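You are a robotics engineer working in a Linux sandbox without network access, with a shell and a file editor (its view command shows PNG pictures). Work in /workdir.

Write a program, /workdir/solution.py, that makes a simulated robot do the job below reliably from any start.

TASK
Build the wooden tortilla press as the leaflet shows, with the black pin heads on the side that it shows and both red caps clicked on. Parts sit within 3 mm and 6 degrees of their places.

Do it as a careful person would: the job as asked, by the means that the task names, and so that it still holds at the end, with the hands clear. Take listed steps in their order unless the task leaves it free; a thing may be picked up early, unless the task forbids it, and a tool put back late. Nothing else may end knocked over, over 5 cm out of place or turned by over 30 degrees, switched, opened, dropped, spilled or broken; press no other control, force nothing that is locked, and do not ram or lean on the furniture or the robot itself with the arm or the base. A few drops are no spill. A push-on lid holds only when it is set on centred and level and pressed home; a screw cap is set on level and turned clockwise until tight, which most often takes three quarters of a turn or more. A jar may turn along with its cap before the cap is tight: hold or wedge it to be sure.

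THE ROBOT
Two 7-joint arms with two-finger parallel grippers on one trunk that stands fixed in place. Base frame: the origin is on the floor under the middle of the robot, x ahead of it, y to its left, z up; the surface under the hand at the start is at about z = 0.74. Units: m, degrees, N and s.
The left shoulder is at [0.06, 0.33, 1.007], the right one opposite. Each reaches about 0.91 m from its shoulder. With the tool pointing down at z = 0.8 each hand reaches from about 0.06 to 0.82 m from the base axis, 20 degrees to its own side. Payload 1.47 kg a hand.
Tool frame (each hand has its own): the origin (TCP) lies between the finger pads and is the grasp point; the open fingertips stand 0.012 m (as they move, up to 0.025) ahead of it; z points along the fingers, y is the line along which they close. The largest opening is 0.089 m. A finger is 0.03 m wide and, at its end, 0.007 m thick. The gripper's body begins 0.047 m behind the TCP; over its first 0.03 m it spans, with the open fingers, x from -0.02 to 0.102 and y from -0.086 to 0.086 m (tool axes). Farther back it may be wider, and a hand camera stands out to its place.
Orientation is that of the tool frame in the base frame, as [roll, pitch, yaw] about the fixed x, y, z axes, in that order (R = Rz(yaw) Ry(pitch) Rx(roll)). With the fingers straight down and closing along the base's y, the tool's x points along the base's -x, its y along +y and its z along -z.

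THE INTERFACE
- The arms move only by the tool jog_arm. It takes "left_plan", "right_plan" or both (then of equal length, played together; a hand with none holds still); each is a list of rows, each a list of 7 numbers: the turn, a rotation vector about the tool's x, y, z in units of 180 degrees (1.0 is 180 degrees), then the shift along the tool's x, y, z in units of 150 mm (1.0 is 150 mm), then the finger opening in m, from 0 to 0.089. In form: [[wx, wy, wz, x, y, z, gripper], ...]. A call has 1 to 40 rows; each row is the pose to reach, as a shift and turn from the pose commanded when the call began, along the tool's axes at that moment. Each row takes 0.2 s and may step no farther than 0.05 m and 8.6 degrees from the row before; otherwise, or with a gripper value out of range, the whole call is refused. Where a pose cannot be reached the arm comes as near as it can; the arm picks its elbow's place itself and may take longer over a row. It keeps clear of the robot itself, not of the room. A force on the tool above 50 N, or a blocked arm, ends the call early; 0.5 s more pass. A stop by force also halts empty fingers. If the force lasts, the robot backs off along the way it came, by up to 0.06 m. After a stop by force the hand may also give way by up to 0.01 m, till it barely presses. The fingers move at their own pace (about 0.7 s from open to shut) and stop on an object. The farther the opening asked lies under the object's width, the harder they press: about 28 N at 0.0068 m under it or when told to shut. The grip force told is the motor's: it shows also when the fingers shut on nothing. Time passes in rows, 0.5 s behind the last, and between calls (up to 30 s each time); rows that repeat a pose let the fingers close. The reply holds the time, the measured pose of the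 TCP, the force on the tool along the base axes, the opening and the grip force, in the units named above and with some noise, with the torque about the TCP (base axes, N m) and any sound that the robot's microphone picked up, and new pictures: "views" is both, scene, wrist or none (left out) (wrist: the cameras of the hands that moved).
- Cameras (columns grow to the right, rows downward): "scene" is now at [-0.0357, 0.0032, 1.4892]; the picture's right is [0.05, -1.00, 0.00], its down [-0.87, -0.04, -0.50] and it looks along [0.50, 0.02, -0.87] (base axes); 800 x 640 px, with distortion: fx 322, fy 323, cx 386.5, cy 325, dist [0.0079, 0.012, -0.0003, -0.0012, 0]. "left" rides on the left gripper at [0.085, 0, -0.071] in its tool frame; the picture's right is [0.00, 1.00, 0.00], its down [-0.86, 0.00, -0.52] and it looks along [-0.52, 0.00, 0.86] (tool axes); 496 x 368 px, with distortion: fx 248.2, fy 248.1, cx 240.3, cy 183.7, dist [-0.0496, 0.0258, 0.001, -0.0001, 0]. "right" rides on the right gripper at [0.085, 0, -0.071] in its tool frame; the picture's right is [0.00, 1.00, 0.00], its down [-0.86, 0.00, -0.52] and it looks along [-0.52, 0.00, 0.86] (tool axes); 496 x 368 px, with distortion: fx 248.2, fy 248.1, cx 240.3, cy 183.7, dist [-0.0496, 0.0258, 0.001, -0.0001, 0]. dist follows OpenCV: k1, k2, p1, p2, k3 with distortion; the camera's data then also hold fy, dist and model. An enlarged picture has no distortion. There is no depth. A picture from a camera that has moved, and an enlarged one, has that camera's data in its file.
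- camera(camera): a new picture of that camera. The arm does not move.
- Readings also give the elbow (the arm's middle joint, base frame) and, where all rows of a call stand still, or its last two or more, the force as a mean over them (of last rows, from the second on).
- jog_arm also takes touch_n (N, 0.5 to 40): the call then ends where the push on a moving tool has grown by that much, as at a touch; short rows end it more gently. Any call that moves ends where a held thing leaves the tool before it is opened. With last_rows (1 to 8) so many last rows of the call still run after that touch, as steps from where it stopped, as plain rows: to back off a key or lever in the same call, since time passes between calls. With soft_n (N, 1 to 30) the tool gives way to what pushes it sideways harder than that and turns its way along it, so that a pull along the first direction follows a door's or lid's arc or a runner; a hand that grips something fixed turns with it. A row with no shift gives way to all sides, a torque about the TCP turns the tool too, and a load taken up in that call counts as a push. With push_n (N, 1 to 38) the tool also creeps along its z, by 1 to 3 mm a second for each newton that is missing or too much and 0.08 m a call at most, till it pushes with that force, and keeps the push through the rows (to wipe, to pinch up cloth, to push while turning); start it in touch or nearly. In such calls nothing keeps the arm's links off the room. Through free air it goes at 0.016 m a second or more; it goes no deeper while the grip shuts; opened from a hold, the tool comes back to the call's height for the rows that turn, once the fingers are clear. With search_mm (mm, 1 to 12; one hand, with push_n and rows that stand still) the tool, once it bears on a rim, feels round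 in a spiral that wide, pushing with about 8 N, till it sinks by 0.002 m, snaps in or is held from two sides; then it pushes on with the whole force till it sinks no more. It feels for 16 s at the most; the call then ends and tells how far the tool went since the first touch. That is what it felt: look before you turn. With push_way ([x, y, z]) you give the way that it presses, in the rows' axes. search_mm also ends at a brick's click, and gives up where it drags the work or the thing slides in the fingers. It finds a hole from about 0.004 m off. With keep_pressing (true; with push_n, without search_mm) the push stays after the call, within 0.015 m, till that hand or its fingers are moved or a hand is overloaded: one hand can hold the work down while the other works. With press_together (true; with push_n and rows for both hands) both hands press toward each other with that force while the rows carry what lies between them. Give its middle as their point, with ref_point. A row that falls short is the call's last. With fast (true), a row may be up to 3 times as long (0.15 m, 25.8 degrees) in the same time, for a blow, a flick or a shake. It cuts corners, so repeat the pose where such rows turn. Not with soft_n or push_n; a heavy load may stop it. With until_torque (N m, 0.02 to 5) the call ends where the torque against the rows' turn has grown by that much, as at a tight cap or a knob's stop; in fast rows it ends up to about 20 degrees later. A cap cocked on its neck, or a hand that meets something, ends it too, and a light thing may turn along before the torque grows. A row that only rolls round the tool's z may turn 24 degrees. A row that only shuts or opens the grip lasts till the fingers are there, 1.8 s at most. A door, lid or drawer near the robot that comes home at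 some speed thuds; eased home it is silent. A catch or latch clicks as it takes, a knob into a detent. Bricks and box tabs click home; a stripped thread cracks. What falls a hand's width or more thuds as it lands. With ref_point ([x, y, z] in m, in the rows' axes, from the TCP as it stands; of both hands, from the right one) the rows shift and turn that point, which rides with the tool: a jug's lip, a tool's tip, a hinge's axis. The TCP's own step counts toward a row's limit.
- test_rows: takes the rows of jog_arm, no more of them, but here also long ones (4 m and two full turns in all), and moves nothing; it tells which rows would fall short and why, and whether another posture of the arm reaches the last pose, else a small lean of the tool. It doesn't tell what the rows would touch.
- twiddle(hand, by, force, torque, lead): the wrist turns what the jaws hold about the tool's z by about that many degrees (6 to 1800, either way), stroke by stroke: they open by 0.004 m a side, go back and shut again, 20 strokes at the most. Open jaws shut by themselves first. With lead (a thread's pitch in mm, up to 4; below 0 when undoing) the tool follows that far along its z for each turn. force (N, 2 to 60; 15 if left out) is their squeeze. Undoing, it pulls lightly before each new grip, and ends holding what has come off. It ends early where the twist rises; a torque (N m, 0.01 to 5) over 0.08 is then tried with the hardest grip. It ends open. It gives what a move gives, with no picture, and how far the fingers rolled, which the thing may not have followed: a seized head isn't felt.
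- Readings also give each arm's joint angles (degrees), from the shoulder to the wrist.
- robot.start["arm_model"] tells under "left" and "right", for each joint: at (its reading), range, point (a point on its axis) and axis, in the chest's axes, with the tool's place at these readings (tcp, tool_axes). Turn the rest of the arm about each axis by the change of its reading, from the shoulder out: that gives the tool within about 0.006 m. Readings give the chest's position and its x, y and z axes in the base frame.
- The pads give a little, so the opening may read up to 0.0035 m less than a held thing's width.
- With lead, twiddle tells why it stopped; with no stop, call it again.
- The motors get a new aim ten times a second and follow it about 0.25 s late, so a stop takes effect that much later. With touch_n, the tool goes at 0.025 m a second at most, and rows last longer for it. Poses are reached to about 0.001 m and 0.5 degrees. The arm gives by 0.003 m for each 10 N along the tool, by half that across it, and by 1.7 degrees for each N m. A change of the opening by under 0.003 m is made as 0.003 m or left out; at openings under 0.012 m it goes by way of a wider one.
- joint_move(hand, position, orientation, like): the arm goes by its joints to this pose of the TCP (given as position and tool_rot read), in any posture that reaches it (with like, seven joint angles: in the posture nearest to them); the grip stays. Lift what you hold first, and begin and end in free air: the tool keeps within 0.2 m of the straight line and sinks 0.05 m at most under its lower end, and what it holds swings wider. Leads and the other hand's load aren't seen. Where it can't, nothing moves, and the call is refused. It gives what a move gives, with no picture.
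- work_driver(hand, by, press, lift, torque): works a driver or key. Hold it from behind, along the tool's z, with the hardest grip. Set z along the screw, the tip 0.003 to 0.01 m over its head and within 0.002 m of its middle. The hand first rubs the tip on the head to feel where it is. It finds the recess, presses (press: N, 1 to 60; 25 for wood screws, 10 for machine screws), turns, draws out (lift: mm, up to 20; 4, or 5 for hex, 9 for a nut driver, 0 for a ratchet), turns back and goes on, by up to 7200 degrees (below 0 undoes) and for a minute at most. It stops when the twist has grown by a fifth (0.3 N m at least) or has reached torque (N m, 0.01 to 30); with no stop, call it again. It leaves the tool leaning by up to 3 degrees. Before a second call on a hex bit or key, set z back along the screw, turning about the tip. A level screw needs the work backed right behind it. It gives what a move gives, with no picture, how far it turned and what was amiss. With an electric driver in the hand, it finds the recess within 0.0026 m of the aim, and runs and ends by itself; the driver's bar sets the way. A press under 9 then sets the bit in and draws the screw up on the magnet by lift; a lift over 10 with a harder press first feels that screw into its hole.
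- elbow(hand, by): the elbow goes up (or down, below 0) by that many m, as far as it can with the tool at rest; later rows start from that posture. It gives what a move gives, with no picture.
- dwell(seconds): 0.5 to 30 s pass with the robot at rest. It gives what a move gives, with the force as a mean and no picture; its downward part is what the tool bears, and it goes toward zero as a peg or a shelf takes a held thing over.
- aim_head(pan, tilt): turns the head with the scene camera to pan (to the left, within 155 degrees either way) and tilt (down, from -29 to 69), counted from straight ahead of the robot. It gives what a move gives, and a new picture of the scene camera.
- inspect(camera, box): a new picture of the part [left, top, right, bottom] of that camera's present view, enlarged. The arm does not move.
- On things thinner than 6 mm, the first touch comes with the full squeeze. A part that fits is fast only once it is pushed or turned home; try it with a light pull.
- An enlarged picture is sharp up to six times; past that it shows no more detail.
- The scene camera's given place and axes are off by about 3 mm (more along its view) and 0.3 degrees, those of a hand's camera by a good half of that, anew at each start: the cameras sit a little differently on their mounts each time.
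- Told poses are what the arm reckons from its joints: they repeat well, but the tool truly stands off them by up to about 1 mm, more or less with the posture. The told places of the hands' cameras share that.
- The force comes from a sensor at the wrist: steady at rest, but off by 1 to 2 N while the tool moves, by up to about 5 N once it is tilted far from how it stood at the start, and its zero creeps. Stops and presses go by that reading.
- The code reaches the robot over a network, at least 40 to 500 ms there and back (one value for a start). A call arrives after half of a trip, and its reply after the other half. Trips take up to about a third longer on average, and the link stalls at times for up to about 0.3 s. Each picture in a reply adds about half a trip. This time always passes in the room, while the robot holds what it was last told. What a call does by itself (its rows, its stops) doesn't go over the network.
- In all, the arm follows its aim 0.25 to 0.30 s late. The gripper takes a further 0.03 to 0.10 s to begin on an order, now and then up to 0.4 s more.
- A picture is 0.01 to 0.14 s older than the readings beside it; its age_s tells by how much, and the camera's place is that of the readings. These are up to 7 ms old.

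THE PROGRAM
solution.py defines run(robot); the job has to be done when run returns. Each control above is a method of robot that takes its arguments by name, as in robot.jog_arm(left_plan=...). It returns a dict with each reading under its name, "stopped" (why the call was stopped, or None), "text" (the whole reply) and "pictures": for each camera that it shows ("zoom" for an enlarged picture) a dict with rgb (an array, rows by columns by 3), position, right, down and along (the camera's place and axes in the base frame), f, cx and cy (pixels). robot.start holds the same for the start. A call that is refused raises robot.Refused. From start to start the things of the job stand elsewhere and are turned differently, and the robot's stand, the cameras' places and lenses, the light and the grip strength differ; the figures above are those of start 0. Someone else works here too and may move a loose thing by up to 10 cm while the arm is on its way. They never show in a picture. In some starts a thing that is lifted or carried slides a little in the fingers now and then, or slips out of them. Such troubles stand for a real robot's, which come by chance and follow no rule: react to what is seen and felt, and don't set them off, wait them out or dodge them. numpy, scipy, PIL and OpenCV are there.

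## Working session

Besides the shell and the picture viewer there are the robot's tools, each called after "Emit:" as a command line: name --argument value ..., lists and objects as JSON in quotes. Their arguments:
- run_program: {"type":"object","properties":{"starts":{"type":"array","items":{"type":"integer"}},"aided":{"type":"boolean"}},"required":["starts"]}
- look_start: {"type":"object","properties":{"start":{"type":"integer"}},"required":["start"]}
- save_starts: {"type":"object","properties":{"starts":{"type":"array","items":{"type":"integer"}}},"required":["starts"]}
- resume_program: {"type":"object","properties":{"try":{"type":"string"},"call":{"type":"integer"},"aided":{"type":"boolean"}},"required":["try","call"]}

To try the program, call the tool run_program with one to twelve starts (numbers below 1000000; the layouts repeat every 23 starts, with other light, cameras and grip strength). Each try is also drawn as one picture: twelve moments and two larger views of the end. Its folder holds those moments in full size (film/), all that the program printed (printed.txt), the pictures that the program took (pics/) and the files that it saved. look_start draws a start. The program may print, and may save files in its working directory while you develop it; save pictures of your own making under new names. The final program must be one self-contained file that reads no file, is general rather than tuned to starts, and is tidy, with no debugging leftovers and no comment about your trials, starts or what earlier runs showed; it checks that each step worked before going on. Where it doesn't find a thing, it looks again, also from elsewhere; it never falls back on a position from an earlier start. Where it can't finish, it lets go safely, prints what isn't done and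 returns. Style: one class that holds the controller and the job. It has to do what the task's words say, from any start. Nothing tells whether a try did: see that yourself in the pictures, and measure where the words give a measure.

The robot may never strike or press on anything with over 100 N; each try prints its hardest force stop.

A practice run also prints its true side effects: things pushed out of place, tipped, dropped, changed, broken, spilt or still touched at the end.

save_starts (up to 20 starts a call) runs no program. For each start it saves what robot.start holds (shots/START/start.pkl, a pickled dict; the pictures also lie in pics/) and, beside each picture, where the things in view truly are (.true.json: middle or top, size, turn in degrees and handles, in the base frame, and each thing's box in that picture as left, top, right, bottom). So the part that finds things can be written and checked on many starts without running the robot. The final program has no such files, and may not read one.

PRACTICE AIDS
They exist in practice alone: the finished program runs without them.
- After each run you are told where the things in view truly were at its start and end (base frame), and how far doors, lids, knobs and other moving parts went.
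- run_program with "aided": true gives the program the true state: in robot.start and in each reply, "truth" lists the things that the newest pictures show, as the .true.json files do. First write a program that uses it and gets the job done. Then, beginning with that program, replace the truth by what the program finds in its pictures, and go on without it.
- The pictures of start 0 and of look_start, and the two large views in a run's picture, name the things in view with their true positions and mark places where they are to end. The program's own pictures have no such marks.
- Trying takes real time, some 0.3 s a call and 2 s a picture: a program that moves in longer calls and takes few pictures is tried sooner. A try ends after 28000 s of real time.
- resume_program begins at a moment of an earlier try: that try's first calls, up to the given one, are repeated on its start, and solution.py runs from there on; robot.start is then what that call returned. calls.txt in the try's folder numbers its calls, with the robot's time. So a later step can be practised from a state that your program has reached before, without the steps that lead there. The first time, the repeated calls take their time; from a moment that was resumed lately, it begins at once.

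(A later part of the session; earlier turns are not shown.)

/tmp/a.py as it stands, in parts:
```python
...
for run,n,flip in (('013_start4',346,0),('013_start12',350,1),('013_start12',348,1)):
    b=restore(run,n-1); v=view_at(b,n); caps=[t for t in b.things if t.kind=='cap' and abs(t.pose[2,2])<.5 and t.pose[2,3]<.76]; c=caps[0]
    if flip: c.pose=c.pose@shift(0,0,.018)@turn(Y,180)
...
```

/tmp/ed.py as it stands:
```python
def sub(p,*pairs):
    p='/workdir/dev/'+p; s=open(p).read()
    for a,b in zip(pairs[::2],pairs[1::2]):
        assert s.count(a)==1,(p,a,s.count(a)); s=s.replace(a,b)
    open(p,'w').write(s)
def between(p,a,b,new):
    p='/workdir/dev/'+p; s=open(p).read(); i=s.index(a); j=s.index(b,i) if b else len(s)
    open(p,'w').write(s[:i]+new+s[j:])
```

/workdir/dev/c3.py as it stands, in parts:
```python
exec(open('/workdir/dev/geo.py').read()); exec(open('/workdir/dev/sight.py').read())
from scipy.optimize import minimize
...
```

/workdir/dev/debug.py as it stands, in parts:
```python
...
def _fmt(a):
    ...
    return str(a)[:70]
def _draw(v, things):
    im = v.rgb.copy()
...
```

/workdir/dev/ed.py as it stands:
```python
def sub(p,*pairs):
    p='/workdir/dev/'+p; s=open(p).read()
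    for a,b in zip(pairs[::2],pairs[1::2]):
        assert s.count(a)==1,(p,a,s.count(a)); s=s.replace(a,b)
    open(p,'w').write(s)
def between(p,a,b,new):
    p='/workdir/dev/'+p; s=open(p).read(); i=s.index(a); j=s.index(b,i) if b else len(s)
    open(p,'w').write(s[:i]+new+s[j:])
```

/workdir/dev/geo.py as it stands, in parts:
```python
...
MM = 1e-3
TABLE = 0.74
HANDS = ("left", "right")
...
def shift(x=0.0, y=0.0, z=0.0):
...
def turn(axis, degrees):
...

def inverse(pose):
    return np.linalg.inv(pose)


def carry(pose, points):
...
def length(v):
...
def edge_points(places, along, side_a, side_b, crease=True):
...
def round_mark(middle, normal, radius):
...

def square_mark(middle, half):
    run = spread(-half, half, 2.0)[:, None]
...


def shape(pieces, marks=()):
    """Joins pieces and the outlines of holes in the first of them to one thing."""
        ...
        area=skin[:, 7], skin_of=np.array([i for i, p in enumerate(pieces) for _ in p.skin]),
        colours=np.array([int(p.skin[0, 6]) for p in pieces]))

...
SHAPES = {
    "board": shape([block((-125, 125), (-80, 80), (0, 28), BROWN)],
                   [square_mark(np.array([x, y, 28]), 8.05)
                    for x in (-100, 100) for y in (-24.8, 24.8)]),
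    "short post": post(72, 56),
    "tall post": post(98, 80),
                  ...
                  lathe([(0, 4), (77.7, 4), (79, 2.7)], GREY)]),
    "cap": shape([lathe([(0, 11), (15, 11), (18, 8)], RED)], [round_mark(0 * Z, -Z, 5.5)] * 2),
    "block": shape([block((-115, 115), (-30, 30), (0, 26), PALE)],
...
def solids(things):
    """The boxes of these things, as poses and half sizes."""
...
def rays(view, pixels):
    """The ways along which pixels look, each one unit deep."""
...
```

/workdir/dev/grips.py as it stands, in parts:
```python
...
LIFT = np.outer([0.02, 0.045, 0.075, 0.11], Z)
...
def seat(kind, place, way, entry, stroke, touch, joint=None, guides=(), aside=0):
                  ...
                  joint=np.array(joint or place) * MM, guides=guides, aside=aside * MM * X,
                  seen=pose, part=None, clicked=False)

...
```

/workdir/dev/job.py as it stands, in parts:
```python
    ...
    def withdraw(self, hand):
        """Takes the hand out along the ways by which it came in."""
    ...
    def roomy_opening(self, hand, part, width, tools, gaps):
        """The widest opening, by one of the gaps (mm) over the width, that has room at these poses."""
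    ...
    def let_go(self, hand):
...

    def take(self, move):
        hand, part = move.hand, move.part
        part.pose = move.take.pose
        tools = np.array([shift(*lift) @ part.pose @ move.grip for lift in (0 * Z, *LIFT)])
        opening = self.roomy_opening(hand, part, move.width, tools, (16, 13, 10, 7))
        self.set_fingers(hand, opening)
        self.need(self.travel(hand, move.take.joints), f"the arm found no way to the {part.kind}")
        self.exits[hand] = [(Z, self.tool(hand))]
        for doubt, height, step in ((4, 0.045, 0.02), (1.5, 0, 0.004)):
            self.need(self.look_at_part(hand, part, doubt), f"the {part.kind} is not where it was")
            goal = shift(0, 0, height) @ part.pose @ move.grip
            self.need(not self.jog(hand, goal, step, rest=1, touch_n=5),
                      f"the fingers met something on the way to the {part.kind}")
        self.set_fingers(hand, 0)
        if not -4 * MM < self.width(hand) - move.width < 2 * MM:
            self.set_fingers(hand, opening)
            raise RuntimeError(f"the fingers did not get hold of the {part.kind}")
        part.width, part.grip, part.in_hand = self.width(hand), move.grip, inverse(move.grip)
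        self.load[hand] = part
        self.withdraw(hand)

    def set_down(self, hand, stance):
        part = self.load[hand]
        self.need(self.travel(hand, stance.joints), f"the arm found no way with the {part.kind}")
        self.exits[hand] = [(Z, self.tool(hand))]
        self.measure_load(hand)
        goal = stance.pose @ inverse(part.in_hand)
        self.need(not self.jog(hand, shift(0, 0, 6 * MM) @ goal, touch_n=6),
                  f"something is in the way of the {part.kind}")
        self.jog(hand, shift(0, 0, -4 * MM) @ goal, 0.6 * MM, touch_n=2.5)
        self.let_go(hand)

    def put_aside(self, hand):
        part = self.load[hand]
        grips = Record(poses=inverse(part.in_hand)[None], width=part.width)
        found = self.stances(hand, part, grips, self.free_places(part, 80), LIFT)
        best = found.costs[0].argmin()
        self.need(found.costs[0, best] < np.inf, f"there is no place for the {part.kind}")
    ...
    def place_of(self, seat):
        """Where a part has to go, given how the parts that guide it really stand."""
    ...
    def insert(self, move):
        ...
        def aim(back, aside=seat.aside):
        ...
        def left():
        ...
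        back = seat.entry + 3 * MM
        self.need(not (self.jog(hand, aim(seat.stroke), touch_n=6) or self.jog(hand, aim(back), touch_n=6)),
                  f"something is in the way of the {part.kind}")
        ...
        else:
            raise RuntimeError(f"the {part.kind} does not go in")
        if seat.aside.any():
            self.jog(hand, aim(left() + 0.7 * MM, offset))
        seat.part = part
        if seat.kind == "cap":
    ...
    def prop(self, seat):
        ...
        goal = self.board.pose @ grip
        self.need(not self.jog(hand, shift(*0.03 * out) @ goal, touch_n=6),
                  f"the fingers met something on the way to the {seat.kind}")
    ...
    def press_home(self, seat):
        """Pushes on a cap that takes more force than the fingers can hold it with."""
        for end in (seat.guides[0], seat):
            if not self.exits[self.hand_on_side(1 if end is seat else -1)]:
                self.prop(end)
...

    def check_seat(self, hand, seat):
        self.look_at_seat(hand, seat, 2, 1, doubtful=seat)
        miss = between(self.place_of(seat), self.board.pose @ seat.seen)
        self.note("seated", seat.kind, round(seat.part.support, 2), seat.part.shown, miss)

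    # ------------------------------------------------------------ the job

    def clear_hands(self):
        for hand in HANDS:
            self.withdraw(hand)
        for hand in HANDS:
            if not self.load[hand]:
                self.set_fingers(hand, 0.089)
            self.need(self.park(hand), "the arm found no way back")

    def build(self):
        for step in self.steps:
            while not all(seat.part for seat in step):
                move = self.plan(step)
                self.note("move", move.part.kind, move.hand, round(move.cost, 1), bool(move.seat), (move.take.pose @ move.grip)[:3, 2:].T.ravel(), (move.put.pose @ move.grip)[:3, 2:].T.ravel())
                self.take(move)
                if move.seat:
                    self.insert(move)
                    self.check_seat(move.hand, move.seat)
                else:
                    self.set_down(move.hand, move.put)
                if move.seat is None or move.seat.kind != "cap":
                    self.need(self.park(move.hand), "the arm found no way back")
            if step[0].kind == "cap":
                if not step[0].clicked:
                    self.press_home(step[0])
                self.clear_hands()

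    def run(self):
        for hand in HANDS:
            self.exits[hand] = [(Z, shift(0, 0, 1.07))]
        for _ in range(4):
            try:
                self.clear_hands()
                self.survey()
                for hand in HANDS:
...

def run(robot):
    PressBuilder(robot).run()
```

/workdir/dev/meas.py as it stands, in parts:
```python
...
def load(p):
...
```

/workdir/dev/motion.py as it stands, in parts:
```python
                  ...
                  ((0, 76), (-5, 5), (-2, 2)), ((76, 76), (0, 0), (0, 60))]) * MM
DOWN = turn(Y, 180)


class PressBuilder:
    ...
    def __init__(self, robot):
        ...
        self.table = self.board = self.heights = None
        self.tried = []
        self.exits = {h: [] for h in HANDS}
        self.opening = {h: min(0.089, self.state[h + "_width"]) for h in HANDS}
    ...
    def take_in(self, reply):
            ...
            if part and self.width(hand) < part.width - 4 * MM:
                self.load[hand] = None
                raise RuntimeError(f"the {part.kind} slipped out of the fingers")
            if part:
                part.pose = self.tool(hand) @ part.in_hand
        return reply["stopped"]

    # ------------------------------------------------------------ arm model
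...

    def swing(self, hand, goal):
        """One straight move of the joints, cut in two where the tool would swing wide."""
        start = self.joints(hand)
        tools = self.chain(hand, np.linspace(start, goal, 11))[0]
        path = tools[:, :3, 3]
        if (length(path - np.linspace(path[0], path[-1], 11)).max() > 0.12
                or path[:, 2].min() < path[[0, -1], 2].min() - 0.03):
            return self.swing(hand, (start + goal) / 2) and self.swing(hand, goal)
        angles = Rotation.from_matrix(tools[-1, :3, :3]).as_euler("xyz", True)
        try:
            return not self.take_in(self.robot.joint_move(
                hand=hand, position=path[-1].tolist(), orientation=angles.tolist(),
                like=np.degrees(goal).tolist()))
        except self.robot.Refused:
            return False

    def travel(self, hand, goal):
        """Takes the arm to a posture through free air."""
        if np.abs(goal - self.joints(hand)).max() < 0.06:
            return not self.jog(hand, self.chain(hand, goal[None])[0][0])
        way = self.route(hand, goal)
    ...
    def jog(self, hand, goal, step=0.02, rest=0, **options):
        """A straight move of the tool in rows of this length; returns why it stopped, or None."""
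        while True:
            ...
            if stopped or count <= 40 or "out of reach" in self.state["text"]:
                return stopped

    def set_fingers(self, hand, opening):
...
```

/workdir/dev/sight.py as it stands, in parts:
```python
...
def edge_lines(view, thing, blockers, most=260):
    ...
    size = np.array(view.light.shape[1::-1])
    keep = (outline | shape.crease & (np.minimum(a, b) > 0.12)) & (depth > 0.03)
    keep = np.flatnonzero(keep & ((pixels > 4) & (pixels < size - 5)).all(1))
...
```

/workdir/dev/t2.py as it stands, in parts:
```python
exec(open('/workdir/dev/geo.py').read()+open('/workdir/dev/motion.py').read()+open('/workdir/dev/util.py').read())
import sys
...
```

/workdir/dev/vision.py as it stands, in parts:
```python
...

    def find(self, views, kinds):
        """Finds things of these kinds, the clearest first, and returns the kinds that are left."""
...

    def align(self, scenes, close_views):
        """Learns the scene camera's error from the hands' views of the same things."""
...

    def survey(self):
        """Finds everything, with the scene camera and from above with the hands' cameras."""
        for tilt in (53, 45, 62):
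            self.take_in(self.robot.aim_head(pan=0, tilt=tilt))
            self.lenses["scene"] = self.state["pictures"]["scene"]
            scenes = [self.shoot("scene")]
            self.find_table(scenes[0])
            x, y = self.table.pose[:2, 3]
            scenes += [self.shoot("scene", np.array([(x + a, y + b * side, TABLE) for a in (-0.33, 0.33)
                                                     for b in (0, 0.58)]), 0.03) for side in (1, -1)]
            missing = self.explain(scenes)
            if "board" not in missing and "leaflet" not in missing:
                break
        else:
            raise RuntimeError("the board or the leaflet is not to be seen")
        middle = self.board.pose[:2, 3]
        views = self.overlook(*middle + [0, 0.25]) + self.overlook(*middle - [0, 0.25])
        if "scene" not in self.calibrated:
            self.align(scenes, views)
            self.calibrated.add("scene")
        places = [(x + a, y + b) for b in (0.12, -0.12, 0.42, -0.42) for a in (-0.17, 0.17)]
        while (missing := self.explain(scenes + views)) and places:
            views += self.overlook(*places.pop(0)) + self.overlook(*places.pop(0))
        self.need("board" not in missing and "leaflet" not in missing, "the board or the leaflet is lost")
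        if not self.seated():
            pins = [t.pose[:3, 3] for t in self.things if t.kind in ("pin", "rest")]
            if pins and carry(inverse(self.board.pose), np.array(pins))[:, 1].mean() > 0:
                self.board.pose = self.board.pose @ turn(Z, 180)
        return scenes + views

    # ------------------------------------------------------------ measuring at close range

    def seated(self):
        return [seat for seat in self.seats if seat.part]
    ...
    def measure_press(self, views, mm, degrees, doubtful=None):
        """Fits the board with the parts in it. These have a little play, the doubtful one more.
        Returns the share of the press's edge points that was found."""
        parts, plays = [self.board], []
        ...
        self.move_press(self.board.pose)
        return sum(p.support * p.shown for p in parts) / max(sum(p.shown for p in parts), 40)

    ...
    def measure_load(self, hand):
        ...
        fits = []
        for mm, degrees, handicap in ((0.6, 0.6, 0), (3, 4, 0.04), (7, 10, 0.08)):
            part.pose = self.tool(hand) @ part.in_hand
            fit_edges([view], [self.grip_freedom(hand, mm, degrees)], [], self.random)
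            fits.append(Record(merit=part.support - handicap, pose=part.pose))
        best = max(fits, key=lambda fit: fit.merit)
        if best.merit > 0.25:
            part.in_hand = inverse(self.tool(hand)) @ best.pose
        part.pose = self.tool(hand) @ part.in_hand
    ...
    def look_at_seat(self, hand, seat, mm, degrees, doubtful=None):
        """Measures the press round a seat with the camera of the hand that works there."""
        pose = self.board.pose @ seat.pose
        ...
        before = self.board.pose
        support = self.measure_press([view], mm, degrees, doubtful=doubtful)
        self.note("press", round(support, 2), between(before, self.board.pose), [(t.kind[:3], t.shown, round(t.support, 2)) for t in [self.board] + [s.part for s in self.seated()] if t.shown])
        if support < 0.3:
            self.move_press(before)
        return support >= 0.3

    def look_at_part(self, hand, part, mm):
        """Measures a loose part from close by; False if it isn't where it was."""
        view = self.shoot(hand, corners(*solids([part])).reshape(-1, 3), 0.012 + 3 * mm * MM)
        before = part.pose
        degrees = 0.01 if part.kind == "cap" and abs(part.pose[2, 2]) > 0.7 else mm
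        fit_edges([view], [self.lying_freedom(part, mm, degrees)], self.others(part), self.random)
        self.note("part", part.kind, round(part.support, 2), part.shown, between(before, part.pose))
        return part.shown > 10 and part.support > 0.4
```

```bash
cd /workdir/dev && sed -i "s/caps=\[t for t in b.things if t.kind=='cap' and abs(t.pose\[2,2\])<.5 and t.pose\[2,3\]<.76\]; c=caps\[0\]/c=min([t for t in b.things if t.kind=='cap'],key=lambda t:length(t.pose[:3,3]-v.pose[:3,3]))/" /tmp/a.py && python3 /tmp/a.py
```

```text
013_start4 346 0.8929208335638814
[[ 6.    6.5   7.    7.5   8.    8.5   9.    9.5  10.   10.5  11.   11.5  12.   12.5  13.   13.5  14.   14.5 ]
 [ 4.62  4.63  4.63  4.64  4.64  4.65  4.65  4.65  4.69  4.85  4.66  4.66  4.67  4.67  4.66  4.67  4.67  4.68]]
013_start12 350 0
[[ 6.   6.5  7.   7.5  8.   8.5  9.   9.5 10.  10.5 11.  11.5 12.  12.5 13.  13.5 14.  14.5]
 [ 0.   0.   0.   0.   0.   0.   0.   0.   0.   0.   0.   0.   0.   0.   0.   0.   0.   0. ]]
[[ 2.5  3.   3.5  4.   4.5  5.   5.5  6.   6.5  7.   7.5  8.   8.5  9.   9.5 10.  10.5]
 [ 0.   0.   0.   0.   0.   0.   0.   0.   0.   0.   0.   0.   0.   0.   0.   0.   0. ]]
013_start12 348 0
[[ 6.   6.5  7.   7.5  8.   8.5  9.   9.5 10.  10.5 11.  11.5 12.  12.5 13.  13.5 14.  14.5]
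 [ 0.   0.   0.   0.   0.   0.   0.   0.   0.   0.   0.   0.   0.   0.   0.   0.   0.   0. ]]
[[ 2.5  3.   3.5  4.   4.5  5.   5.5  6.   6.5  7.   7.5  8.   8.5  9.   9.5 10.  10.5]
 [ 0.   0.   0.   0.   0.   0.   0.   0.   0.   0.   0.   0.   0.   0.   0.   0.   0. ]]
```

```bash
cd /workdir/dev && sed -i "s/key=lambda t:length(t.pose\[:3,3\]-v.pose\[:3,3\]))/key=lambda t:length(t.pose[:3,3]-b.tool('left' if flip else v.camera)[:3,3])); print(c.pose[:3,2:].T.ravel(),b.n,v.camera,b.tool(v.camera)[:3,3])/; s/b=restore(run,n-1)/b=restore(run,n)/" /tmp/a.py && python3 /tmp/a.py; sed -n 345,350p /workdir/runs/013_start12/calls.txt
```

```text
[ 0.002 -0.001  1.     0.334  0.151  0.739] 345 right [0.336 0.151 0.816]
013_start4 346 0.8929208335638814
[[ 6.    6.5   7.    7.5   8.    8.5   9.    9.5  10.   10.5  11.   11.5  12.   12.5  13.   13.5  14.   14.5 ]
 [ 4.62  4.63  4.63  4.64  4.64  4.65  4.65  4.65  4.69  4.85  4.66  4.66  4.67  4.67  4.66  4.67  4.67  4.68]]
[-0.294 -0.956 -0.002  0.672  0.215  0.75 ] 349 left [0.667 0.198 0.812]
013_start12 350 0.6828877681242403
[[ 6.    6.5   7.    7.5   8.    8.5   9.    9.5  10.   10.5  11.   11.5  12.   12.5  13.   13.5  14.   14.5 ]
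 [ 4.83  4.82  4.82  4.82  4.82  4.82  4.82  4.82  4.81  4.74  4.38  4.79  4.82  4.82  4.83  4.83  4.83  4.82]]
[[ 2.5   3.    3.5   4.    4.5   5.    5.5   6.    6.5   7.    7.5   8.    8.5   9.    9.5  10.   10.5 ]
 [ 4.29  4.29  4.29  4.29  4.51  4.62  4.63  4.63  4.63  4.63  4.63  4.63  4.63  4.63  4.63  4.62  4.61]]
[-0.358 -0.934 -0.     0.672  0.216  0.751] 347 left [0.665 0.199 0.878]
013_start12 348 0.6904579876978928
[[ 6.    6.5   7.    7.5   8.    8.5   9.    9.5  10.   10.5  11.   11.5  12.   12.5  13.   13.5  14.   14.5 ]
 [ 5.08  5.07  5.07  5.07  5.07  5.07  5.07  5.06  5.05  4.83  4.82  5.05  5.06  5.05  5.05  5.05  5.05  5.03]]
[[ 2.5   3.    3.5   4.    4.5   5.    5.5   6.    6.5   7.    7.5   8.    8.5   9.    9.5  10.   10.5 ]
 [ 4.54  4.53  4.52  4.57  4.67  4.75  4.76  4.76  4.77  4.77  4.77  4.77  4.77  4.77  4.77  4.77  4.77]]
345 757.5 s jog_arm
346 760.2 s joint_move
347 760.5 s inspect
348 764.7 s jog_arm
349 765.2 s inspect
350 769.0 s jog_arm
```

```bash
cd /workdir/dev && cat > /tmp/e.py <<'E'
from ed import *
sub('geo.py','''def square_mark(''','''def groove(height, radius):
    angles = np.radians(np.arange(0, 360, 5))[:, None]
    out = np.cos(angles) * X + np.sin(angles) * Y
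    return edge_points(height * Z + radius * out, np.cross(Z, out), out, out)


def square_mark(''',
'''RED)], [round_mark(0 * Z, -Z, 5.5)] * 2),''','''RED)],
                 [round_mark(0 * Z, -Z, 4.4)] * 2 + [groove(10.7, 11)]),''',
'''def inverse(pose):''','''def turned(thing, axis, degrees):
    """A copy of a thing, turned about its middle."""
    middle = shift(*carry(thing.pose, thing.shape.middle[None])[0])
    pose = middle @ turn(axis, degrees) @ inverse(middle) @ thing.pose
    return Record(kind=thing.kind, shape=thing.shape, pose=pose)


def inverse(pose):''',
'''        colours=np.array([int(p.skin[0, 6]) for p in pieces]))''','''        colours=np.array([int(p.skin[0, 6]) for p in pieces]),
        middle=np.average(skin[:, :3], 0, skin[:, 7]) * MM)''')
sub('grips.py','seen=pose, part=None, clicked=False)','seen=pose, part=None, clicked=False, pushes=0)')
sub('motion.py','''        self.tried = []
''','''        self.tried, self.surprises = [], []
''','''                self.load[hand] = None
                raise''','''                self.load[hand], self.things = None, self.others(part)
                raise''','''        return reply["stopped"]
''','''        self.need("leant on" not in reply["text"], "an arm touched something")
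        return reply["stopped"]
''')
between('motion.py','    def swing(','    def travel','''    def swing(self, hand, goal):
        """One straight move of the joints, cut in two where it is long or would swing wide."""
        start = self.joints(hand)
        tools = self.chain(hand, np.linspace(start, goal, 11))[0]
        path, widest = tools[:, :3, 3], np.abs(goal - start).max()
        if (widest < 2.5 and length(path - np.linspace(path[0], path[-1], 11)).max() < 0.12
                and path[:, 2].min() > path[[0, -1], 2].min() - 0.03):
            angles = Rotation.from_matrix(tools[-1, :3, :3]).as_euler("xyz", True)
            try:
                return not self.take_in(self.robot.joint_move(
                    hand=hand, position=path[-1].tolist(), orientation=angles.tolist(),
                    like=np.degrees(goal).tolist()))
            except self.robot.Refused:
                if widest < 0.5:
                    return False
        return self.swing(hand, (start + goal) / 2) and self.swing(hand, goal)

''')
sub('motion.py','''            return not self.jog(hand, self.chain(hand, goal[None])[0][0])''','''            return self.jog(hand, self.chain(hand, goal[None])[0][0])''',
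'''in rows of this length; returns why it stopped, or None."""''','''in rows of this length; tells whether it got there."""''',
'''                return stopped
''','''                return not stopped and length((goal - self.tool(hand))[:3, 3]) < 3 * MM
''')
between('vision.py','    def find(self','    def align','''    def find(self, views, kinds, known):
        """Finds things of these kinds, the clearest first, and returns the kinds that are left.
        What is known from before is preferred where the pictures still bear it out."""
        kinds = list(kinds)
        while kinds:
            found = self.rate(views, [guess for kind in sorted(set(kinds)) for lie in LIES[kind]
                                      for guess in self.guesses(views, kind, lie)])[:9]
            found += [turned(best, Z, angle) for best in found[:1] for angle in (90, 180, 270)]
            familiar = [turned(thing, Z, 0) for thing in known if thing.kind in kinds]
            found = self.rate(views, found + familiar)
            found = [t for t in found if t.score > (0.4 if t.kind == "leaflet" else 0.65) * found[0].score]
            for thing in found:
                size = thing.shape.halves.max()
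                for mm in (25, 6) if thing.kind == "leaflet" else (3 + 30 * size,):
                    fit_edges(views, [self.lying_freedom(thing, mm, min(12, 1 + 0.25 / size))],
                              self.things, self.random)
            found = [t for t in self.rate(views, found)
                     if t.support > (0.45 if t.kind == "leaflet" else 0.3)]
            if not found:
                break
            thing = max(found, key=lambda t: t.score * (0.1 + t.support) * (5 + t.pose[2, 2])
                        * (1.2 if any(t is f for f in familiar) else 1))
            self.adopt(views, thing)
            kinds.remove(thing.kind)
        return kinds

    def review_seats(self, views):
        """Measures the press and checks which seats of the latest steps are really filled."""
        due = next((k for k, step in enumerate(self.steps) if not all(s.part for s in step)), None)
        latest = self.steps[-1:] if due is None else self.steps[max(due - 1, 0):due + 1]
        hoped = [seat for seat in latest[-1] if not seat.part and seat.kind not in ("lid", "lever")]
        if self.seated():
            self.measure_press(views, 5, 2)
        if self.tried:
            for seat in hoped:
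                seat.part = Record(kind=seat.kind, shape=SHAPES[seat.kind])
            self.measure_press(views, 1, 0.5)
        for seat in [seat for step in latest for seat in step if seat.part]:
            part = seat.part
            self.rate(views, [part])
            self.note("review", seat.kind, part.shown, round(part.support, 2), round(part.score / (part.seen + 1), 2))
            if any(seat is s for s in hoped):
                there = part.shown > 30 and part.support > 0.4 and part.score > 0.4 * part.seen
            else:
                there = part.shown < 30 or part.support > 0.25
            if not there:
                seat.part, seat.clicked, seat.seen = None, False, seat.pose

    def explain(self, views, known=()):
        """Works out afresh what is where, and returns the kinds that are not to be seen. The first
        view is the wide one, which serves only for the leaflet."""
        self.things, self.heights = [], np.full((600, 600), TABLE)
        for view in views:
            pixels = pixel_grid(view)
            view.ways, view.depth = rays(view, pixels), np.full(pixels.shape[:2], np.inf)
            view.on_table = self.inside_table(on_plane(view, pixels, TABLE)) > 0.004
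            view.open = np.ones(view.says.shape, bool)
            paint(view, view.arms, 0)
            self.weigh(view)
        missing = self.find(views, ["leaflet"], known)
        views = views[1:]
        missing += self.find(views, ["board"], known)
        if "board" not in missing:
            board = self.things[-1]
            if self.board and board.pose[:3, 0] @ self.board.pose[:3, 0] < 0:
                board.pose = board.pose @ turn(Z, 180)
            self.board = board
            self.review_seats(views)
            for seat in self.seated():
                self.adopt(views, seat.part)
        held = [part for part in self.load.values() if part]
        placed = [thing.kind for thing in self.seated() + held]
        for kinds in map(list, LOOSE_THINGS):
            for kind in placed:
                if kind in kinds:
                    kinds.remove(kind)
            missing += self.find(views, kinds, known)
        self.things += held
        return missing

''')
between('vision.py','    def survey(self)','    # ------------------------------------------------------------ measuring','''    def survey(self):
        """Finds everything, with the scene camera and from above with the hands' cameras."""
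        known = self.others(*[seat.part for seat in self.seats], *self.load.values())
        for tilt in (53, 45, 62):
            self.take_in(self.robot.aim_head(pan=0, tilt=tilt))
            self.lenses["scene"] = self.state["pictures"]["scene"]
            scenes = [self.shoot("scene")]
            self.find_table(scenes[0])
            x, y = self.table.pose[:2, 3]
            scenes += [self.shoot("scene", np.array([(x + a, y + b * side, TABLE) for a in (-0.33, 0.33)
                                                     for b in (0, 0.58)]), 0.03) for side in (1, -1)]
            if not {"board", "leaflet"} & set(self.explain(scenes, known)):
                break
        else:
            raise RuntimeError("the board or the leaflet is not to be seen")
        middle = self.board.pose[:2, 3] + bool(known) * self.random.uniform(-0.06, 0.06, 2)
        views = self.overlook(*middle + [0, 0.25]) + self.overlook(*middle - [0, 0.25])
        if "scene" not in self.calibrated:
            self.align(scenes, views)
            self.calibrated.add("scene")
        views, self.surprises = views + self.surprises, []
        places = [(x + a, y + b) for b in (0.12, -0.12, 0.42, -0.42) for a in (-0.17, 0.17)]
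        places.sort(key=lambda place: abs(place[1] - middle[1] - 0.3 * np.sign(self.crowd() - middle[1])))
        while (missing := self.explain(scenes + views, known)) and places:
            views += self.overlook(*places.pop(0)) + self.overlook(*places.pop(0))
        self.need(not {"board", "leaflet"} & set(missing), "the board or the leaflet is lost")
        if not self.seated():
            pins = [t.pose[:3, 3] for t in self.things if t.kind in ("pin", "rest")]
            if pins and carry(inverse(self.board.pose), np.array(pins))[:, 1].mean() > 0:
                self.board.pose = self.board.pose @ turn(Z, 180)
        return scenes + views

''')
sub('vision.py','''        places.sort(key=lambda place: abs(place[1] - middle[1] - 0.3 * np.sign(self.crowd() - middle[1])))
''','''        crowd = np.median([thing.pose[1, 3] for thing in self.things])
        places.sort(key=lambda place: abs(place[1] - crowd))
''','''        Returns the share of the press's edge points that was found."""''','''        Returns the share of the press's edge points that was found, and their number."""''',
'''        return sum(p.support * p.shown for p in parts) / max(sum(p.shown for p in parts), 40)''',
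'''        shown = sum(part.shown for part in parts)
        return sum(part.support * part.shown for part in parts) / max(shown, 1), shown''',
'''        support = self.measure_press([view], mm, degrees, doubtful=doubtful)''','''        support, shown = self.measure_press([view], mm, degrees, doubtful)''',
'''        if support < 0.3:
            self.move_press(before)
        return support >= 0.3
''','''        if support * min(shown / 20, 1) < 0.3:
            self.move_press(before)
        return support > 0.3 or shown < 30
''','''        """Measures the press round a seat with the camera of the hand that works there."""''',
'''        """Measures the press round a seat with the camera of the hand that works there; False if
        the picture shows that it isn't where it was."""''',
'''            fits.append(Record(merit=part.support - handicap, pose=part.pose))
        best = max(fits, key=lambda fit: fit.merit)
        if best.merit > 0.25:
''','''            usual = fits[0].shown if fits else part.shown
            merit = (part.support - 0.3) * part.shown / max(usual, 20) - handicap
            fits.append(Record(merit=merit, pose=part.pose, shown=part.shown))
        best = max(fits, key=lambda fit: fit.merit)
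        if best.merit > 0:
''')
between('vision.py','    def look_at_part',None,'''    def look_at_part(self, hand, part, mm):
        """Measures a loose part from close by; False if it turns out to lie the other way round."""
        view = self.shoot(hand, corners(*solids([part])).reshape(-1, 3), 0.012 + 3 * mm * MM)
        degrees = 0.01 if part.kind == "cap" and abs(part.pose[2, 2]) > 0.7 else mm
        ways = [turned(part, Z, 0)]
        if part.kind == "cap":
            ways.append(turned(part, Z if degrees == mm else X, 180))
            degrees *= 3
        for way in ways:
            fit_edges([view], [self.lying_freedom(way, mm, degrees)], self.others(part), self.random)
        best = ways[-1] if ways[-1].support > ways[0].support + 0.05 else ways[0]
        self.note("part", part.kind, [round(w.support, 2) for w in ways], best.shown, between(part.pose, best.pose))
        if best.shown < 10 or best.support < 0.4:
            self.surprises, self.things = [view], self.others(part)
            raise RuntimeError(f"the {part.kind} is not where it was")
        part.pose = best.pose
        return best is ways[0]
''')
between('job.py','    def take(self','    def put_aside','''    def take(self, move):
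        """Picks the part up; False if a close look shows that it needs another grip."""
        hand, part = move.hand, move.part
        part.pose = move.take.pose
        tools = np.array([shift(*lift) @ part.pose @ move.grip for lift in (0 * Z, *LIFT)])
        opening = self.roomy_opening(hand, part, move.width, tools, (16, 13, 10, 7))
        self.set_fingers(hand, opening)
        self.need(self.travel(hand, move.take.joints), f"the arm found no way to the {part.kind}")
        self.exits[hand] = [(Z, self.tool(hand))]
        for doubt, height, step in ((4, 0.045, 0.02), (1.5, 0, 0.004)):
            if not self.look_at_part(hand, part, doubt):
                self.withdraw(hand)
                return False
            goal = shift(0, 0, height) @ part.pose @ move.grip
            self.need(self.jog(hand, goal, step, rest=1, touch_n=5),
                      f"the fingers met something on the way to the {part.kind}")
        self.set_fingers(hand, 0)
        if not -4 * MM < self.width(hand) - move.width < 2 * MM:
            self.set_fingers(hand, opening)
            raise RuntimeError(f"the fingers did not get hold of the {part.kind}")
        part.width, part.grip, part.in_hand = self.width(hand), move.grip, inverse(move.grip)
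        self.load[hand] = part
        self.withdraw(hand)
        return True

    def set_down(self, hand, stance):
        part = self.load[hand]
        self.need(self.travel(hand, stance.joints), f"the arm found no way with the {part.kind}")
        self.exits[hand] = [(Z, self.tool(hand))]
        self.measure_load(hand)
        goal = stance.pose @ inverse(part.in_hand)
        self.need(self.jog(hand, shift(0, 0, 6 * MM) @ goal, touch_n=6),
                  f"something is in the way of the {part.kind}")
        self.jog(hand, shift(0, 0, -4 * MM) @ goal, 0.6 * MM, touch_n=2.5)
        self.let_go(hand)

''')
sub('job.py','''self.need(not (self.jog(hand, aim(seat.stroke), touch_n=6) or self.jog(hand, aim(back), touch_n=6)),''',
'''self.need(all(self.jog(hand, aim(gap), touch_n=6) for gap in (seat.stroke, back)),''',
'self.need(not self.jog(hand, shift(*0.03 * out)','self.need(self.jog(hand, shift(*0.03 * out)',
'''        else:
            raise RuntimeError(f"the {part.kind} does not go in")
        if seat.aside.any():
''','''        else:
            if seat.kind == "pin" and seat.failed:
                seat.guides[-1].part = None
            seat.failed = not seat.failed
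            raise RuntimeError(f"the {part.kind} does not go in")
        if seat.aside.any():
            self.look_at_seat(hand, seat, 1.5, 0.3)
            offset = (inverse(self.place_of(seat)) @ part.pose)[1, 3] * Y
''','''        for end in (seat.guides[0], seat):
''','''        seat.pushes += 1
        for end in (seat.guides[0], seat):
''')
sub('grips.py','clicked=False, pushes=0)','failed=False, clicked=False, pushes=0)')
between('job.py','    def check_seat','def run(robot)','''    def check_seat(self, hand, seat):
        """Looks whether the part that was let go sits in its place."""
        self.look_at_seat(hand, seat, 2, 1, doubtful=seat)
        part, miss = seat.part, between(self.place_of(seat), self.board.pose @ seat.seen)
        self.note("seated", seat.kind, round(part.support, 2), part.shown, miss)
        self.need(part.shown < 20 or part.support > 0.3, f"the {seat.kind} is not in its place")

    # ------------------------------------------------------------ the job

    def clear_hands(self):
        for hand in HANDS:
            if any(seat.part is self.load[hand] for seat in self.seated()):
                self.let_go(hand)
            self.withdraw(hand)
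        for hand in HANDS:
            if not self.load[hand]:
                self.set_fingers(hand, 0.089)
            self.need(self.park(hand), "the arm found no way back")

    def build(self):
        """Fills the seats that are empty, in the order of the leaflet."""
        for step in self.steps:
            while not all(seat.part for seat in step):
                self.need(len(self.tried) < 70, "too many moves have come to nothing")
                move = self.plan(step)
                self.note("move", move.part.kind, move.hand, round(move.cost, 1), bool(move.seat), (move.take.pose @ move.grip)[:3, 2:].T.ravel(), (move.put.pose @ move.grip)[:3, 2:].T.ravel())
                if self.take(move):
                    if move.seat:
                        self.insert(move)
                        self.check_seat(move.hand, move.seat)
                    else:
                        self.set_down(move.hand, move.put)
                if not (step[0].kind == "cap" and step[0].part):
                    self.need(self.park(move.hand), "the arm found no way back")
            if step[0].kind == "cap" and not step[0].clicked and step[0].pushes < 3:
                self.press_home(step[0])
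            if any(self.exits.values()) or step[0].kind == "cap":
                self.clear_hands()

    def undone(self):
        return [f"{seat.kind} of step {number}" for number, step in enumerate(self.steps, 1)
                for seat in step if not seat.part or seat.kind == "cap" and not seat.clicked]

    def give_up(self):
        """Lowers what the hands still hold till it rests, lets go and draws back."""
        for hand in HANDS:
            try:
                if self.load[hand]:
                    self.exits[hand] = [(Z, self.tool(hand))]
                    self.jog(hand, shift(0, 0, TABLE - self.tool(hand)[2, 3]) @ self.tool(hand), touch_n=4)
                    self.let_go(hand)
                self.withdraw(hand)
                self.park(hand)
            except (RuntimeError, self.robot.Refused) as trouble:
                print(f"The {hand} arm stays where it is: {trouble}.")

    def run(self):
        """Looks, builds and looks again, till the press is seen to be whole."""
        for hand in HANDS:
            self.exits[hand] = [(Z, shift(0, 0, 1.07))]
        for tries_left in range(ROUNDS, -1, -1):
            try:
                self.clear_hands()
                self.survey()
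                for hand in HANDS:
                    if self.load[hand]:
                        self.put_aside(hand)
                        self.need(self.park(hand), "the arm found no way back")
                if not self.undone():
                    print("The press is built.")
                    return
                if tries_left:
                    self.build()
            except (RuntimeError, self.robot.Refused) as trouble:
                print(f"Setback: {trouble}.")
                self.note("setback", trouble)
        self.give_up()
        print("Not done:", ", ".join(self.undone()) or "the last check")


''')
sub('motion.py','DOWN = turn(Y, 180)\n','DOWN = turn(Y, 180)\nROUNDS = 12\n')
E
python3 /tmp/e.py && ./mk && cat > /tmp/a.py <<'E'
exec(open('/workdir/dev/rp.py').read())
PressBuilder.note=lambda self,*a:print(*a)
for run,n in (('013_start4',346),('013_start4',344),('013_start4',204),('013_start4',206),('013_start12',180),('013_start12',350),('013_start12',348),('013_start1',219),('013_start1',221)):
    b=restore(run,n); v=view_at(b,n); c=min([t for t in b.things if t.kind=='cap'],key=lambda t:length(t.pose[:3,3]-b.tool(v.camera)[:3,3]))
    b.shoot=lambda *a:v; b.look_at_part(v.camera,c,3)
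for n in (53,57,62):
    b=restore('013_start6',n); v=view_at(b,n); b.shoot=lambda *a:v; p=b.load['right']; p.in_hand=inverse(p.grip); b.measure_load('right')
E
python3 /tmp/a.py 2>&1 | sed 's/np.float64//g'
```

```text
built
part cap [(0.86), (0.54)] 118 [-0.001 -0.     0.    -0.     0.001 -0.   ]
part cap [(0.85), (0.48)] 130 [-0.002 -0.001 -0.    -0.     0.002 -0.   ]
part cap [(0.97), (0.5)] 96 [ 0. -0. -0. -0.  0.  0.]
part cap [(0.97), (0.53)] 96 [-0.    -0.001 -0.    -0.    -0.     0.   ]
part cap [(0.77), (0.39)] 125 [-0.001 -0.001 -0.     0.     0.001  0.   ]
part cap [(0.59), (0.88)] 134 [-0.001  0.     0.015 -3.136  0.    -0.001]
part cap [(0.49), (0.83)] 139 [-0.001 -0.002  0.017 -3.064 -0.    -0.007]
part cap [(0.76), (0.35)] 120 [ 0.002  0.    -0.    -0.     0.001  0.   ]
part cap [(0.76), (0.35)] 132 [-0.     0.    -0.    -0.     0.001 -0.   ]
load short post [(0.12), (0.22), (0.2)] [-0.005  0.    -0.002  0.     0.069 -0.001]
load short post [(0.07), (0.13), (0.18)] [-0.006  0.    -0.011  0.     0.026 -0.   ]
load short post [(0.09), (0.06), (0.08)] [-0.     0.     0.     0.     0.    -0.001]
```

```bash
cd /workdir/dev && cat > /tmp/e.py <<'E'
from ed import *
sub('sight.py','np.minimum(a, b) > 0.12','np.minimum(a, b) > 0.03')
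sub('vision.py','((0.6, 0.6, 0), (3, 4, 0.04), (7, 10, 0.08))','((0.6, 0.6, 0), (3, 4, 0.07), (7, 10, 0.12))')
E
python3 /tmp/e.py; cat > l1.py <<'E'
# all load fits of some runs, from the nominal grip
exec(open('/workdir/dev/rp.py').read())
exec(open('/workdir/dev/debug.py').read().split('def _draw')[0])
for run in sys.argv[1:]:
    start,log=tape(run); tape_=tape; tape=lambda r:(start,log)
    for l in open(rundir(run)+'/log.txt'):
        w=l.split()
        if w[1]!='load': continue
        n=int(w[0]); b=restore(run,n-1); v=view_at(b,n); b.shoot=lambda *a:v; p=b.load[v.camera]; p.in_hand=inverse(p.grip); out=[]
        b.note=lambda *a:out.extend(a); b.measure_load(v.camera)
        d=out[-1]
        if np.argmax(out[2]) or max(out[2])<.15: print(run[4:],n,_fmt(out[1:]).replace('np.float64',''))
    tape=tape_
E
python3 l1.py 013_start{6,1,4} > /tmp/o1 & python3 l1.py 013_start{10,11,12} 011_start0 > /tmp/o2; wait; cat /tmp/o1 /tmp/o2
```

```text
start6 57 [short post [0.1 0.07 -0.02] [0.1 0.1 0.0 | 0.0 -0.1 -0.0]]
start6 62 [short post [0.12 0.05 0.09] [-0.3 0.2 0.1 | 0.0 0.1 -0.0]]
start1 116 [tall post [0.27 0.34 0.29] [-3.0 -0.1 -3.1 | -0.1 2.2 0.1]]
start1 120 [tall post [0.25 0.33 0.29] [-3.2 -0.2 -3.0 | -0.0 2.2 0.1]]
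start1 205 [pin [0.13 0.05 0.01] [-0.1 0.4 0.0 | 0.0 0.1 0.0]]
start4 108 [tall post [0.52 0.66 0.39] [0.1 -0.1 -1.5 | 0.4 0.0 0.0]]
start4 287 [lever [0.14 0.11 0.08] [0.0 -0.6 0.0 | 0.1 -0.0 0.3]]
start4 291 [lever [0.47 0.62 0.56] [-0.2 -0.1 -1.4 | 0.0 0.4 -0.1]]
start10 206 [pin [0.13 0.06 0.02] [-0.1 0.2 0.9 | -0.0 -0.3 0.0]]
start11 52 [short post [0.09 0.34 0.3] [-0.4 2.5 0.4 | -5.2 -0.1 -0.0]]
start11 91 [tall post [0.05 0.46 0.42] [0.2 5.7 -4.7 | 5.3 -0.0 0.0]]
start11 95 [tall post [0.11 0.41 0.36] [0.2 5.5 -4.5 | 5.1 -0.0 -0.0]]
start12 57 [short post [0.11 0.04 0.01] [0.3 0.3 0.2 | -0.1 0.0 0.0]]
start12 62 [short post [0.14 0.06 0.04] [0.4 0.3 0.1 | -0.1 0.1 0.0]]
start12 355 [cap [0.17 0.19 0.13] [-0.4 0.6 -2.1 | 0.1 -3.2 -0.0]]
start0 33 [short post [0.12 0.05 0.0] [-0.3 0.3 0.1 | 0.2 0.0 0.0]]
```

```bash
cd /workdir/dev && ./mk
```

```text
built
```

Emit:
run_program --starts '[47,48,49,51,52,53,54,55,57,59,65,67]'

```text
start 47: the simulator could not run this start; take another

start 48: the simulator could not run this start; take another

start 49: the simulator could not run this start; take another

start 51: the program ran to its end; ended at 971 s after 488 calls; force stops 0; side effects: none; picture: runs/014_start51/film.png
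truly, at the start (base frame, m): press board middle [0.698, 0.026, 0.754], turned 82.0 degrees; short hinge post middle [0.593, 0.309, 0.776], turned 92.0 degrees; short hinge post middle [0.594, 0.476, 0.776], turned 6.0 degrees; tall lever post middle [0.709, 0.154, 0.789], turned 62.0 degrees; tall lever post middle [0.839, 0.207, 0.789], turned 179.0 degrees; painted press lid middle [0.677, -0.169, 0.762], turned 92.0 degrees; press lever middle [0.764, -0.431, 0.752], turned 161.0 degrees; steel pin middle [0.709, 0.376, 0.756], turned 1.0 degrees; steel pin middle [0.649, 0.375, 0.756], turned 1.0 degrees; red end cap middle [0.738, 0.455, 0.749], turned -118.0 degrees; red end cap middle [0.527, 0.057, 0.749], turned 101.0 degrees
truly, at the end (base frame, m): press board middle [0.702, 0.027, 0.754], turned 82.0 degrees; short hinge post middle [0.6, 0.016, 0.78], turned 82.0 degrees; short hinge post middle [0.606, 0.065, 0.78], turned 82.0 degrees; tall lever post middle [0.798, -0.01, 0.793], turned -98.0 degrees; tall lever post middle [0.805, 0.039, 0.793], turned 83.0 degrees; painted press lid middle [0.686, 0.03, 0.79], turned 82.0 degrees; press lever middle [0.689, 0.029, 0.824], turned 83.0 degrees; steel pin middle [0.802, 0.018, 0.823], turned -8.0 degrees; steel pin middle [0.604, 0.045, 0.799], turned -8.0 degrees; red end cap middle [0.796, -0.028, 0.823], turned 172.0 degrees; red end cap middle [0.598, -0.002, 0.799], turned -8.0 degrees
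Setback: something is in the way of the tall post.
The press is built.

start 52: the program ran to its end; ended at 2152 s after 542 calls; force stops 0; side effects: tp post1 on the floor; picture: runs/014_start52/film.png
truly, at the start (base frame, m): press board middle [0.613, 0.043, 0.754], turned -94.0 degrees; short hinge post middle [0.739, -0.194, 0.776], turned 54.0 degrees; short hinge post middle [0.499, -0.071, 0.757], turned 72.0 degrees; tall lever post middle [0.62, 0.16, 0.789], turned -81.0 degrees; tall lever post middle [0.693, -0.286, 0.789], turned 173.0 degrees; painted press lid middle [0.578, 0.27, 0.762], turned -90.0 degrees; press lever middle [0.558, 0.464, 0.752], turned 122.0 degrees; steel pin middle [0.531, -0.251, 0.756], turned 179.0 degrees; steel pin middle [0.591, -0.252, 0.756], turned 179.0 degrees; red end cap middle [0.468, -0.199, 0.749], turned 96.0 degrees; red end cap middle [0.4, -0.018, 0.749], turned 24.0 degrees; pin rest middle [0.562, -0.247, 0.748], turned -91.0 degrees; parts block middle [0.58, -0.12, 0.753], turned -90.0 degrees
truly, at the end (base frame, m): press board middle [0.613, 0.043, 0.754], turned -94.0 degrees; short hinge post middle [0.711, 0.012, 0.78], turned 86.0 degrees; short hinge post middle [0.714, 0.061, 0.78], turned 86.0 degrees; tall lever post middle [0.511, 0.025, 0.793], turned 86.0 degrees; tall lever post middle [0.297, -0.469, 0.009], turned 150.0 degrees; painted press lid middle [0.578, 0.27, 0.762], turned -90.0 degrees; press lever middle [0.558, 0.464, 0.752], turned 122.0 degrees; steel pin middle [0.531, -0.251, 0.756], turned 179.0 degrees; steel pin middle [0.591, -0.252, 0.756], turned 179.0 degrees; red end cap middle [0.468, -0.199, 0.749], turned 96.0 degrees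; red end cap middle [0.4, -0.018, 0.749], turned 24.0 degrees
Setback: the short post does not go in.
Setback: something is in the way of the tall post.
Setback: the tall post slipped out of the fingers.
Setback: no tall post is to be seen.
Setback: no tall post is to be seen.
Setback: no tall post is to be seen.
Setback: no tall post is to be seen.
Setback: no tall post is to be seen.
Setback: no tall post is to be seen.
Setback: no tall post is to be seen.
Setback: no tall post is to be seen.
Setback: no tall post is to be seen.
Not done: tall post of step 2, lid of step 3, pin of step 4, cap of step 5, lever of step 6, pin of step 7, cap of step 8

start 53: the simulator could not run this start; take another

start 54: the simulator could not run this start; take another

start 55: the program ran to its end; ended at 738 s after 384 calls; force stops 0; side effects: none; picture: runs/014_start55/film.png
truly, at the start (base frame, m): press board middle [0.625, 0.019, 0.754], turned -87.0 degrees; short hinge post middle [0.848, 0.008, 0.776], turned 134.0 degrees; short hinge post middle [0.735, 0.3, 0.776], turned 109.0 degrees; tall lever post middle [0.405, 0.248, 0.789], turned 166.0 degrees; tall lever post middle [0.724, 0.398, 0.789], turned -121.0 degrees; painted press lid middle [0.714, -0.211, 0.762], turned -58.0 degrees; press lever middle [0.735, -0.378, 0.752], turned 87.0 degrees; steel pin middle [0.648, 0.321, 0.756], turned 28.0 degrees; steel pin middle [0.595, 0.293, 0.756], turned 28.0 degrees; red end cap middle [0.789, 0.047, 0.749], turned -18.0 degrees; red end cap middle [0.774, 0.347, 0.749], turned 125.0 degrees; pin rest middle [0.623, 0.303, 0.748], turned 117.0 degrees; leaflet middle [0.353, -0.008, 0.873], turned 94.0 degrees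; parts block middle [0.67, 0.17, 0.753], turned 90.0 degrees
truly, at the end (base frame, m): press board middle [0.625, 0.02, 0.754], turned -87.0 degrees; short hinge post middle [0.527, -0.01, 0.78], turned 93.0 degrees; short hinge post middle [0.525, 0.039, 0.78], turned -87.0 degrees; tall lever post middle [0.724, 0.049, 0.793], turned -87.0 degrees; tall lever post middle [0.727, 0.0, 0.793], turned 94.0 degrees; painted press lid middle [0.609, 0.019, 0.79], turned 93.0 degrees; press lever middle [0.613, 0.018, 0.824], turned 94.0 degrees; steel pin middle [0.526, 0.017, 0.799], turned 3.0 degrees; steel pin middle [0.726, 0.028, 0.823], turned -177.0 degrees; red end cap middle [0.529, -0.03, 0.799], turned 3.0 degrees; red end cap middle [0.729, -0.019, 0.823], turned 3.0 degrees
The press is built.

start 57: the program did not end by itself; ended at 40 s after 18 calls; force stops 0; side effects: none; picture: runs/014_start57/film.png
truly, at the start (base frame, m): press board middle [0.39, -0.033, 0.754], turned -88.0 degrees; short hinge post middle [0.57, -0.221, 0.749], turned 132.0 degrees; short hinge post middle [0.598, 0.055, 0.776], turned -122.0 degrees; tall lever post middle [0.415, -0.437, 0.789], turned 166.0 degrees; tall lever post middle [0.59, -0.128, 0.789], turned 157.0 degrees; painted press lid middle [0.534, 0.223, 0.762], turned -119.0 degrees; press lever middle [0.332, 0.31, 0.752], turned -13.0 degrees; steel pin middle [0.54, -0.303, 0.756], turned 4.0 degrees; steel pin middle [0.6, -0.298, 0.756], turned -177.0 degrees; red end cap middle [0.341, -0.389, 0.749], turned -113.0 degrees; red end cap middle [0.34, -0.237, 0.749], turned -167.0 degrees; parts block middle [0.427, -0.165, 0.753], turned -91.0 degrees;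 pin rest middle [0.569, -0.295, 0.748], turned -86.0 degrees; leaflet middle [0.783, 0.036, 0.873], turned -92.0 degrees
truly, at the end (base frame, m): press board middle [0.39, -0.033, 0.754], turned -88.0 degrees; short hinge post middle [0.57, -0.221, 0.749], turned 132.0 degrees; short hinge post middle [0.598, 0.055, 0.776], turned -122.0 degrees; tall lever post middle [0.415, -0.437, 0.789], turned 166.0 degrees; tall lever post middle [0.59, -0.128, 0.789], turned 157.0 degrees; painted press lid middle [0.534, 0.223, 0.762], turned -119.0 degrees; press lever middle [0.332, 0.31, 0.752], turned -13.0 degrees; steel pin middle [0.54, -0.303, 0.756], turned 4.0 degrees; steel pin middle [0.6, -0.298, 0.756], turned -177.0 degrees; red end cap middle [0.341, -0.389, 0.749], turned -113.0 degrees; red end cap middle [0.34, -0.237, 0.749], turned -167.0 degrees

start 59: the simulator could not run this start; take another

start 65: the simulator could not run this start; take another

start 67: the program ran to its end; ended at 953 s after 490 calls; force stops 0; side effects: none; picture: runs/014_start67/film.png
truly, at the start (base frame, m): press board middle [0.501, 0.079, 0.754], turned -78.0 degrees; short hinge post middle [0.333, -0.091, 0.757], turned -89.0 degrees; short hinge post middle [0.458, -0.133, 0.776], turned -95.0 degrees; tall lever post middle [0.498, -0.332, 0.789], turned 141.0 degrees; tall lever post middle [0.471, -0.19, 0.789], turned -11.0 degrees; painted press lid middle [0.502, 0.309, 0.762], turned 84.0 degrees; press lever middle [0.451, 0.539, 0.752], turned -32.0 degrees; steel pin middle [0.549, -0.166, 0.756], turned 152.0 degrees; steel pin middle [0.601, -0.195, 0.756], turned 152.0 degrees; red end cap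 middle [0.673, 0.006, 0.749], turned -157.0 degrees; red end cap middle [0.681, -0.124, 0.749], turned -111.0 degrees; parts block middle [0.53, -0.07, 0.753], turned -90.0 degrees; pin rest middle [0.578, -0.177, 0.748], turned -118.0 degrees
truly, at the end (base frame, m): press board middle [0.505, 0.079, 0.754], turned -79.0 degrees; short hinge post middle [0.598, 0.121, 0.78], turned -79.0 degrees; short hinge post middle [0.608, 0.073, 0.78], turned 101.0 degrees; tall lever post middle [0.403, 0.084, 0.793], turned -79.0 degrees; tall lever post middle [0.412, 0.036, 0.793], turned -79.0 degrees; painted press lid middle [0.522, 0.082, 0.79], turned -79.0 degrees; press lever middle [0.52, 0.081, 0.824], turned -79.0 degrees; steel pin middle [0.603, 0.094, 0.799], turned -169.0 degrees; steel pin middle [0.408, 0.057, 0.823], turned -169.0 degrees; red end cap middle [0.594, 0.141, 0.799], turned 11.0 degrees; red end cap middle [0.399, 0.103, 0.823], turned 11.0 degrees
Setback: the short post slipped out of the fingers.
Setback: the short post is not where it was.
The press is built.
```

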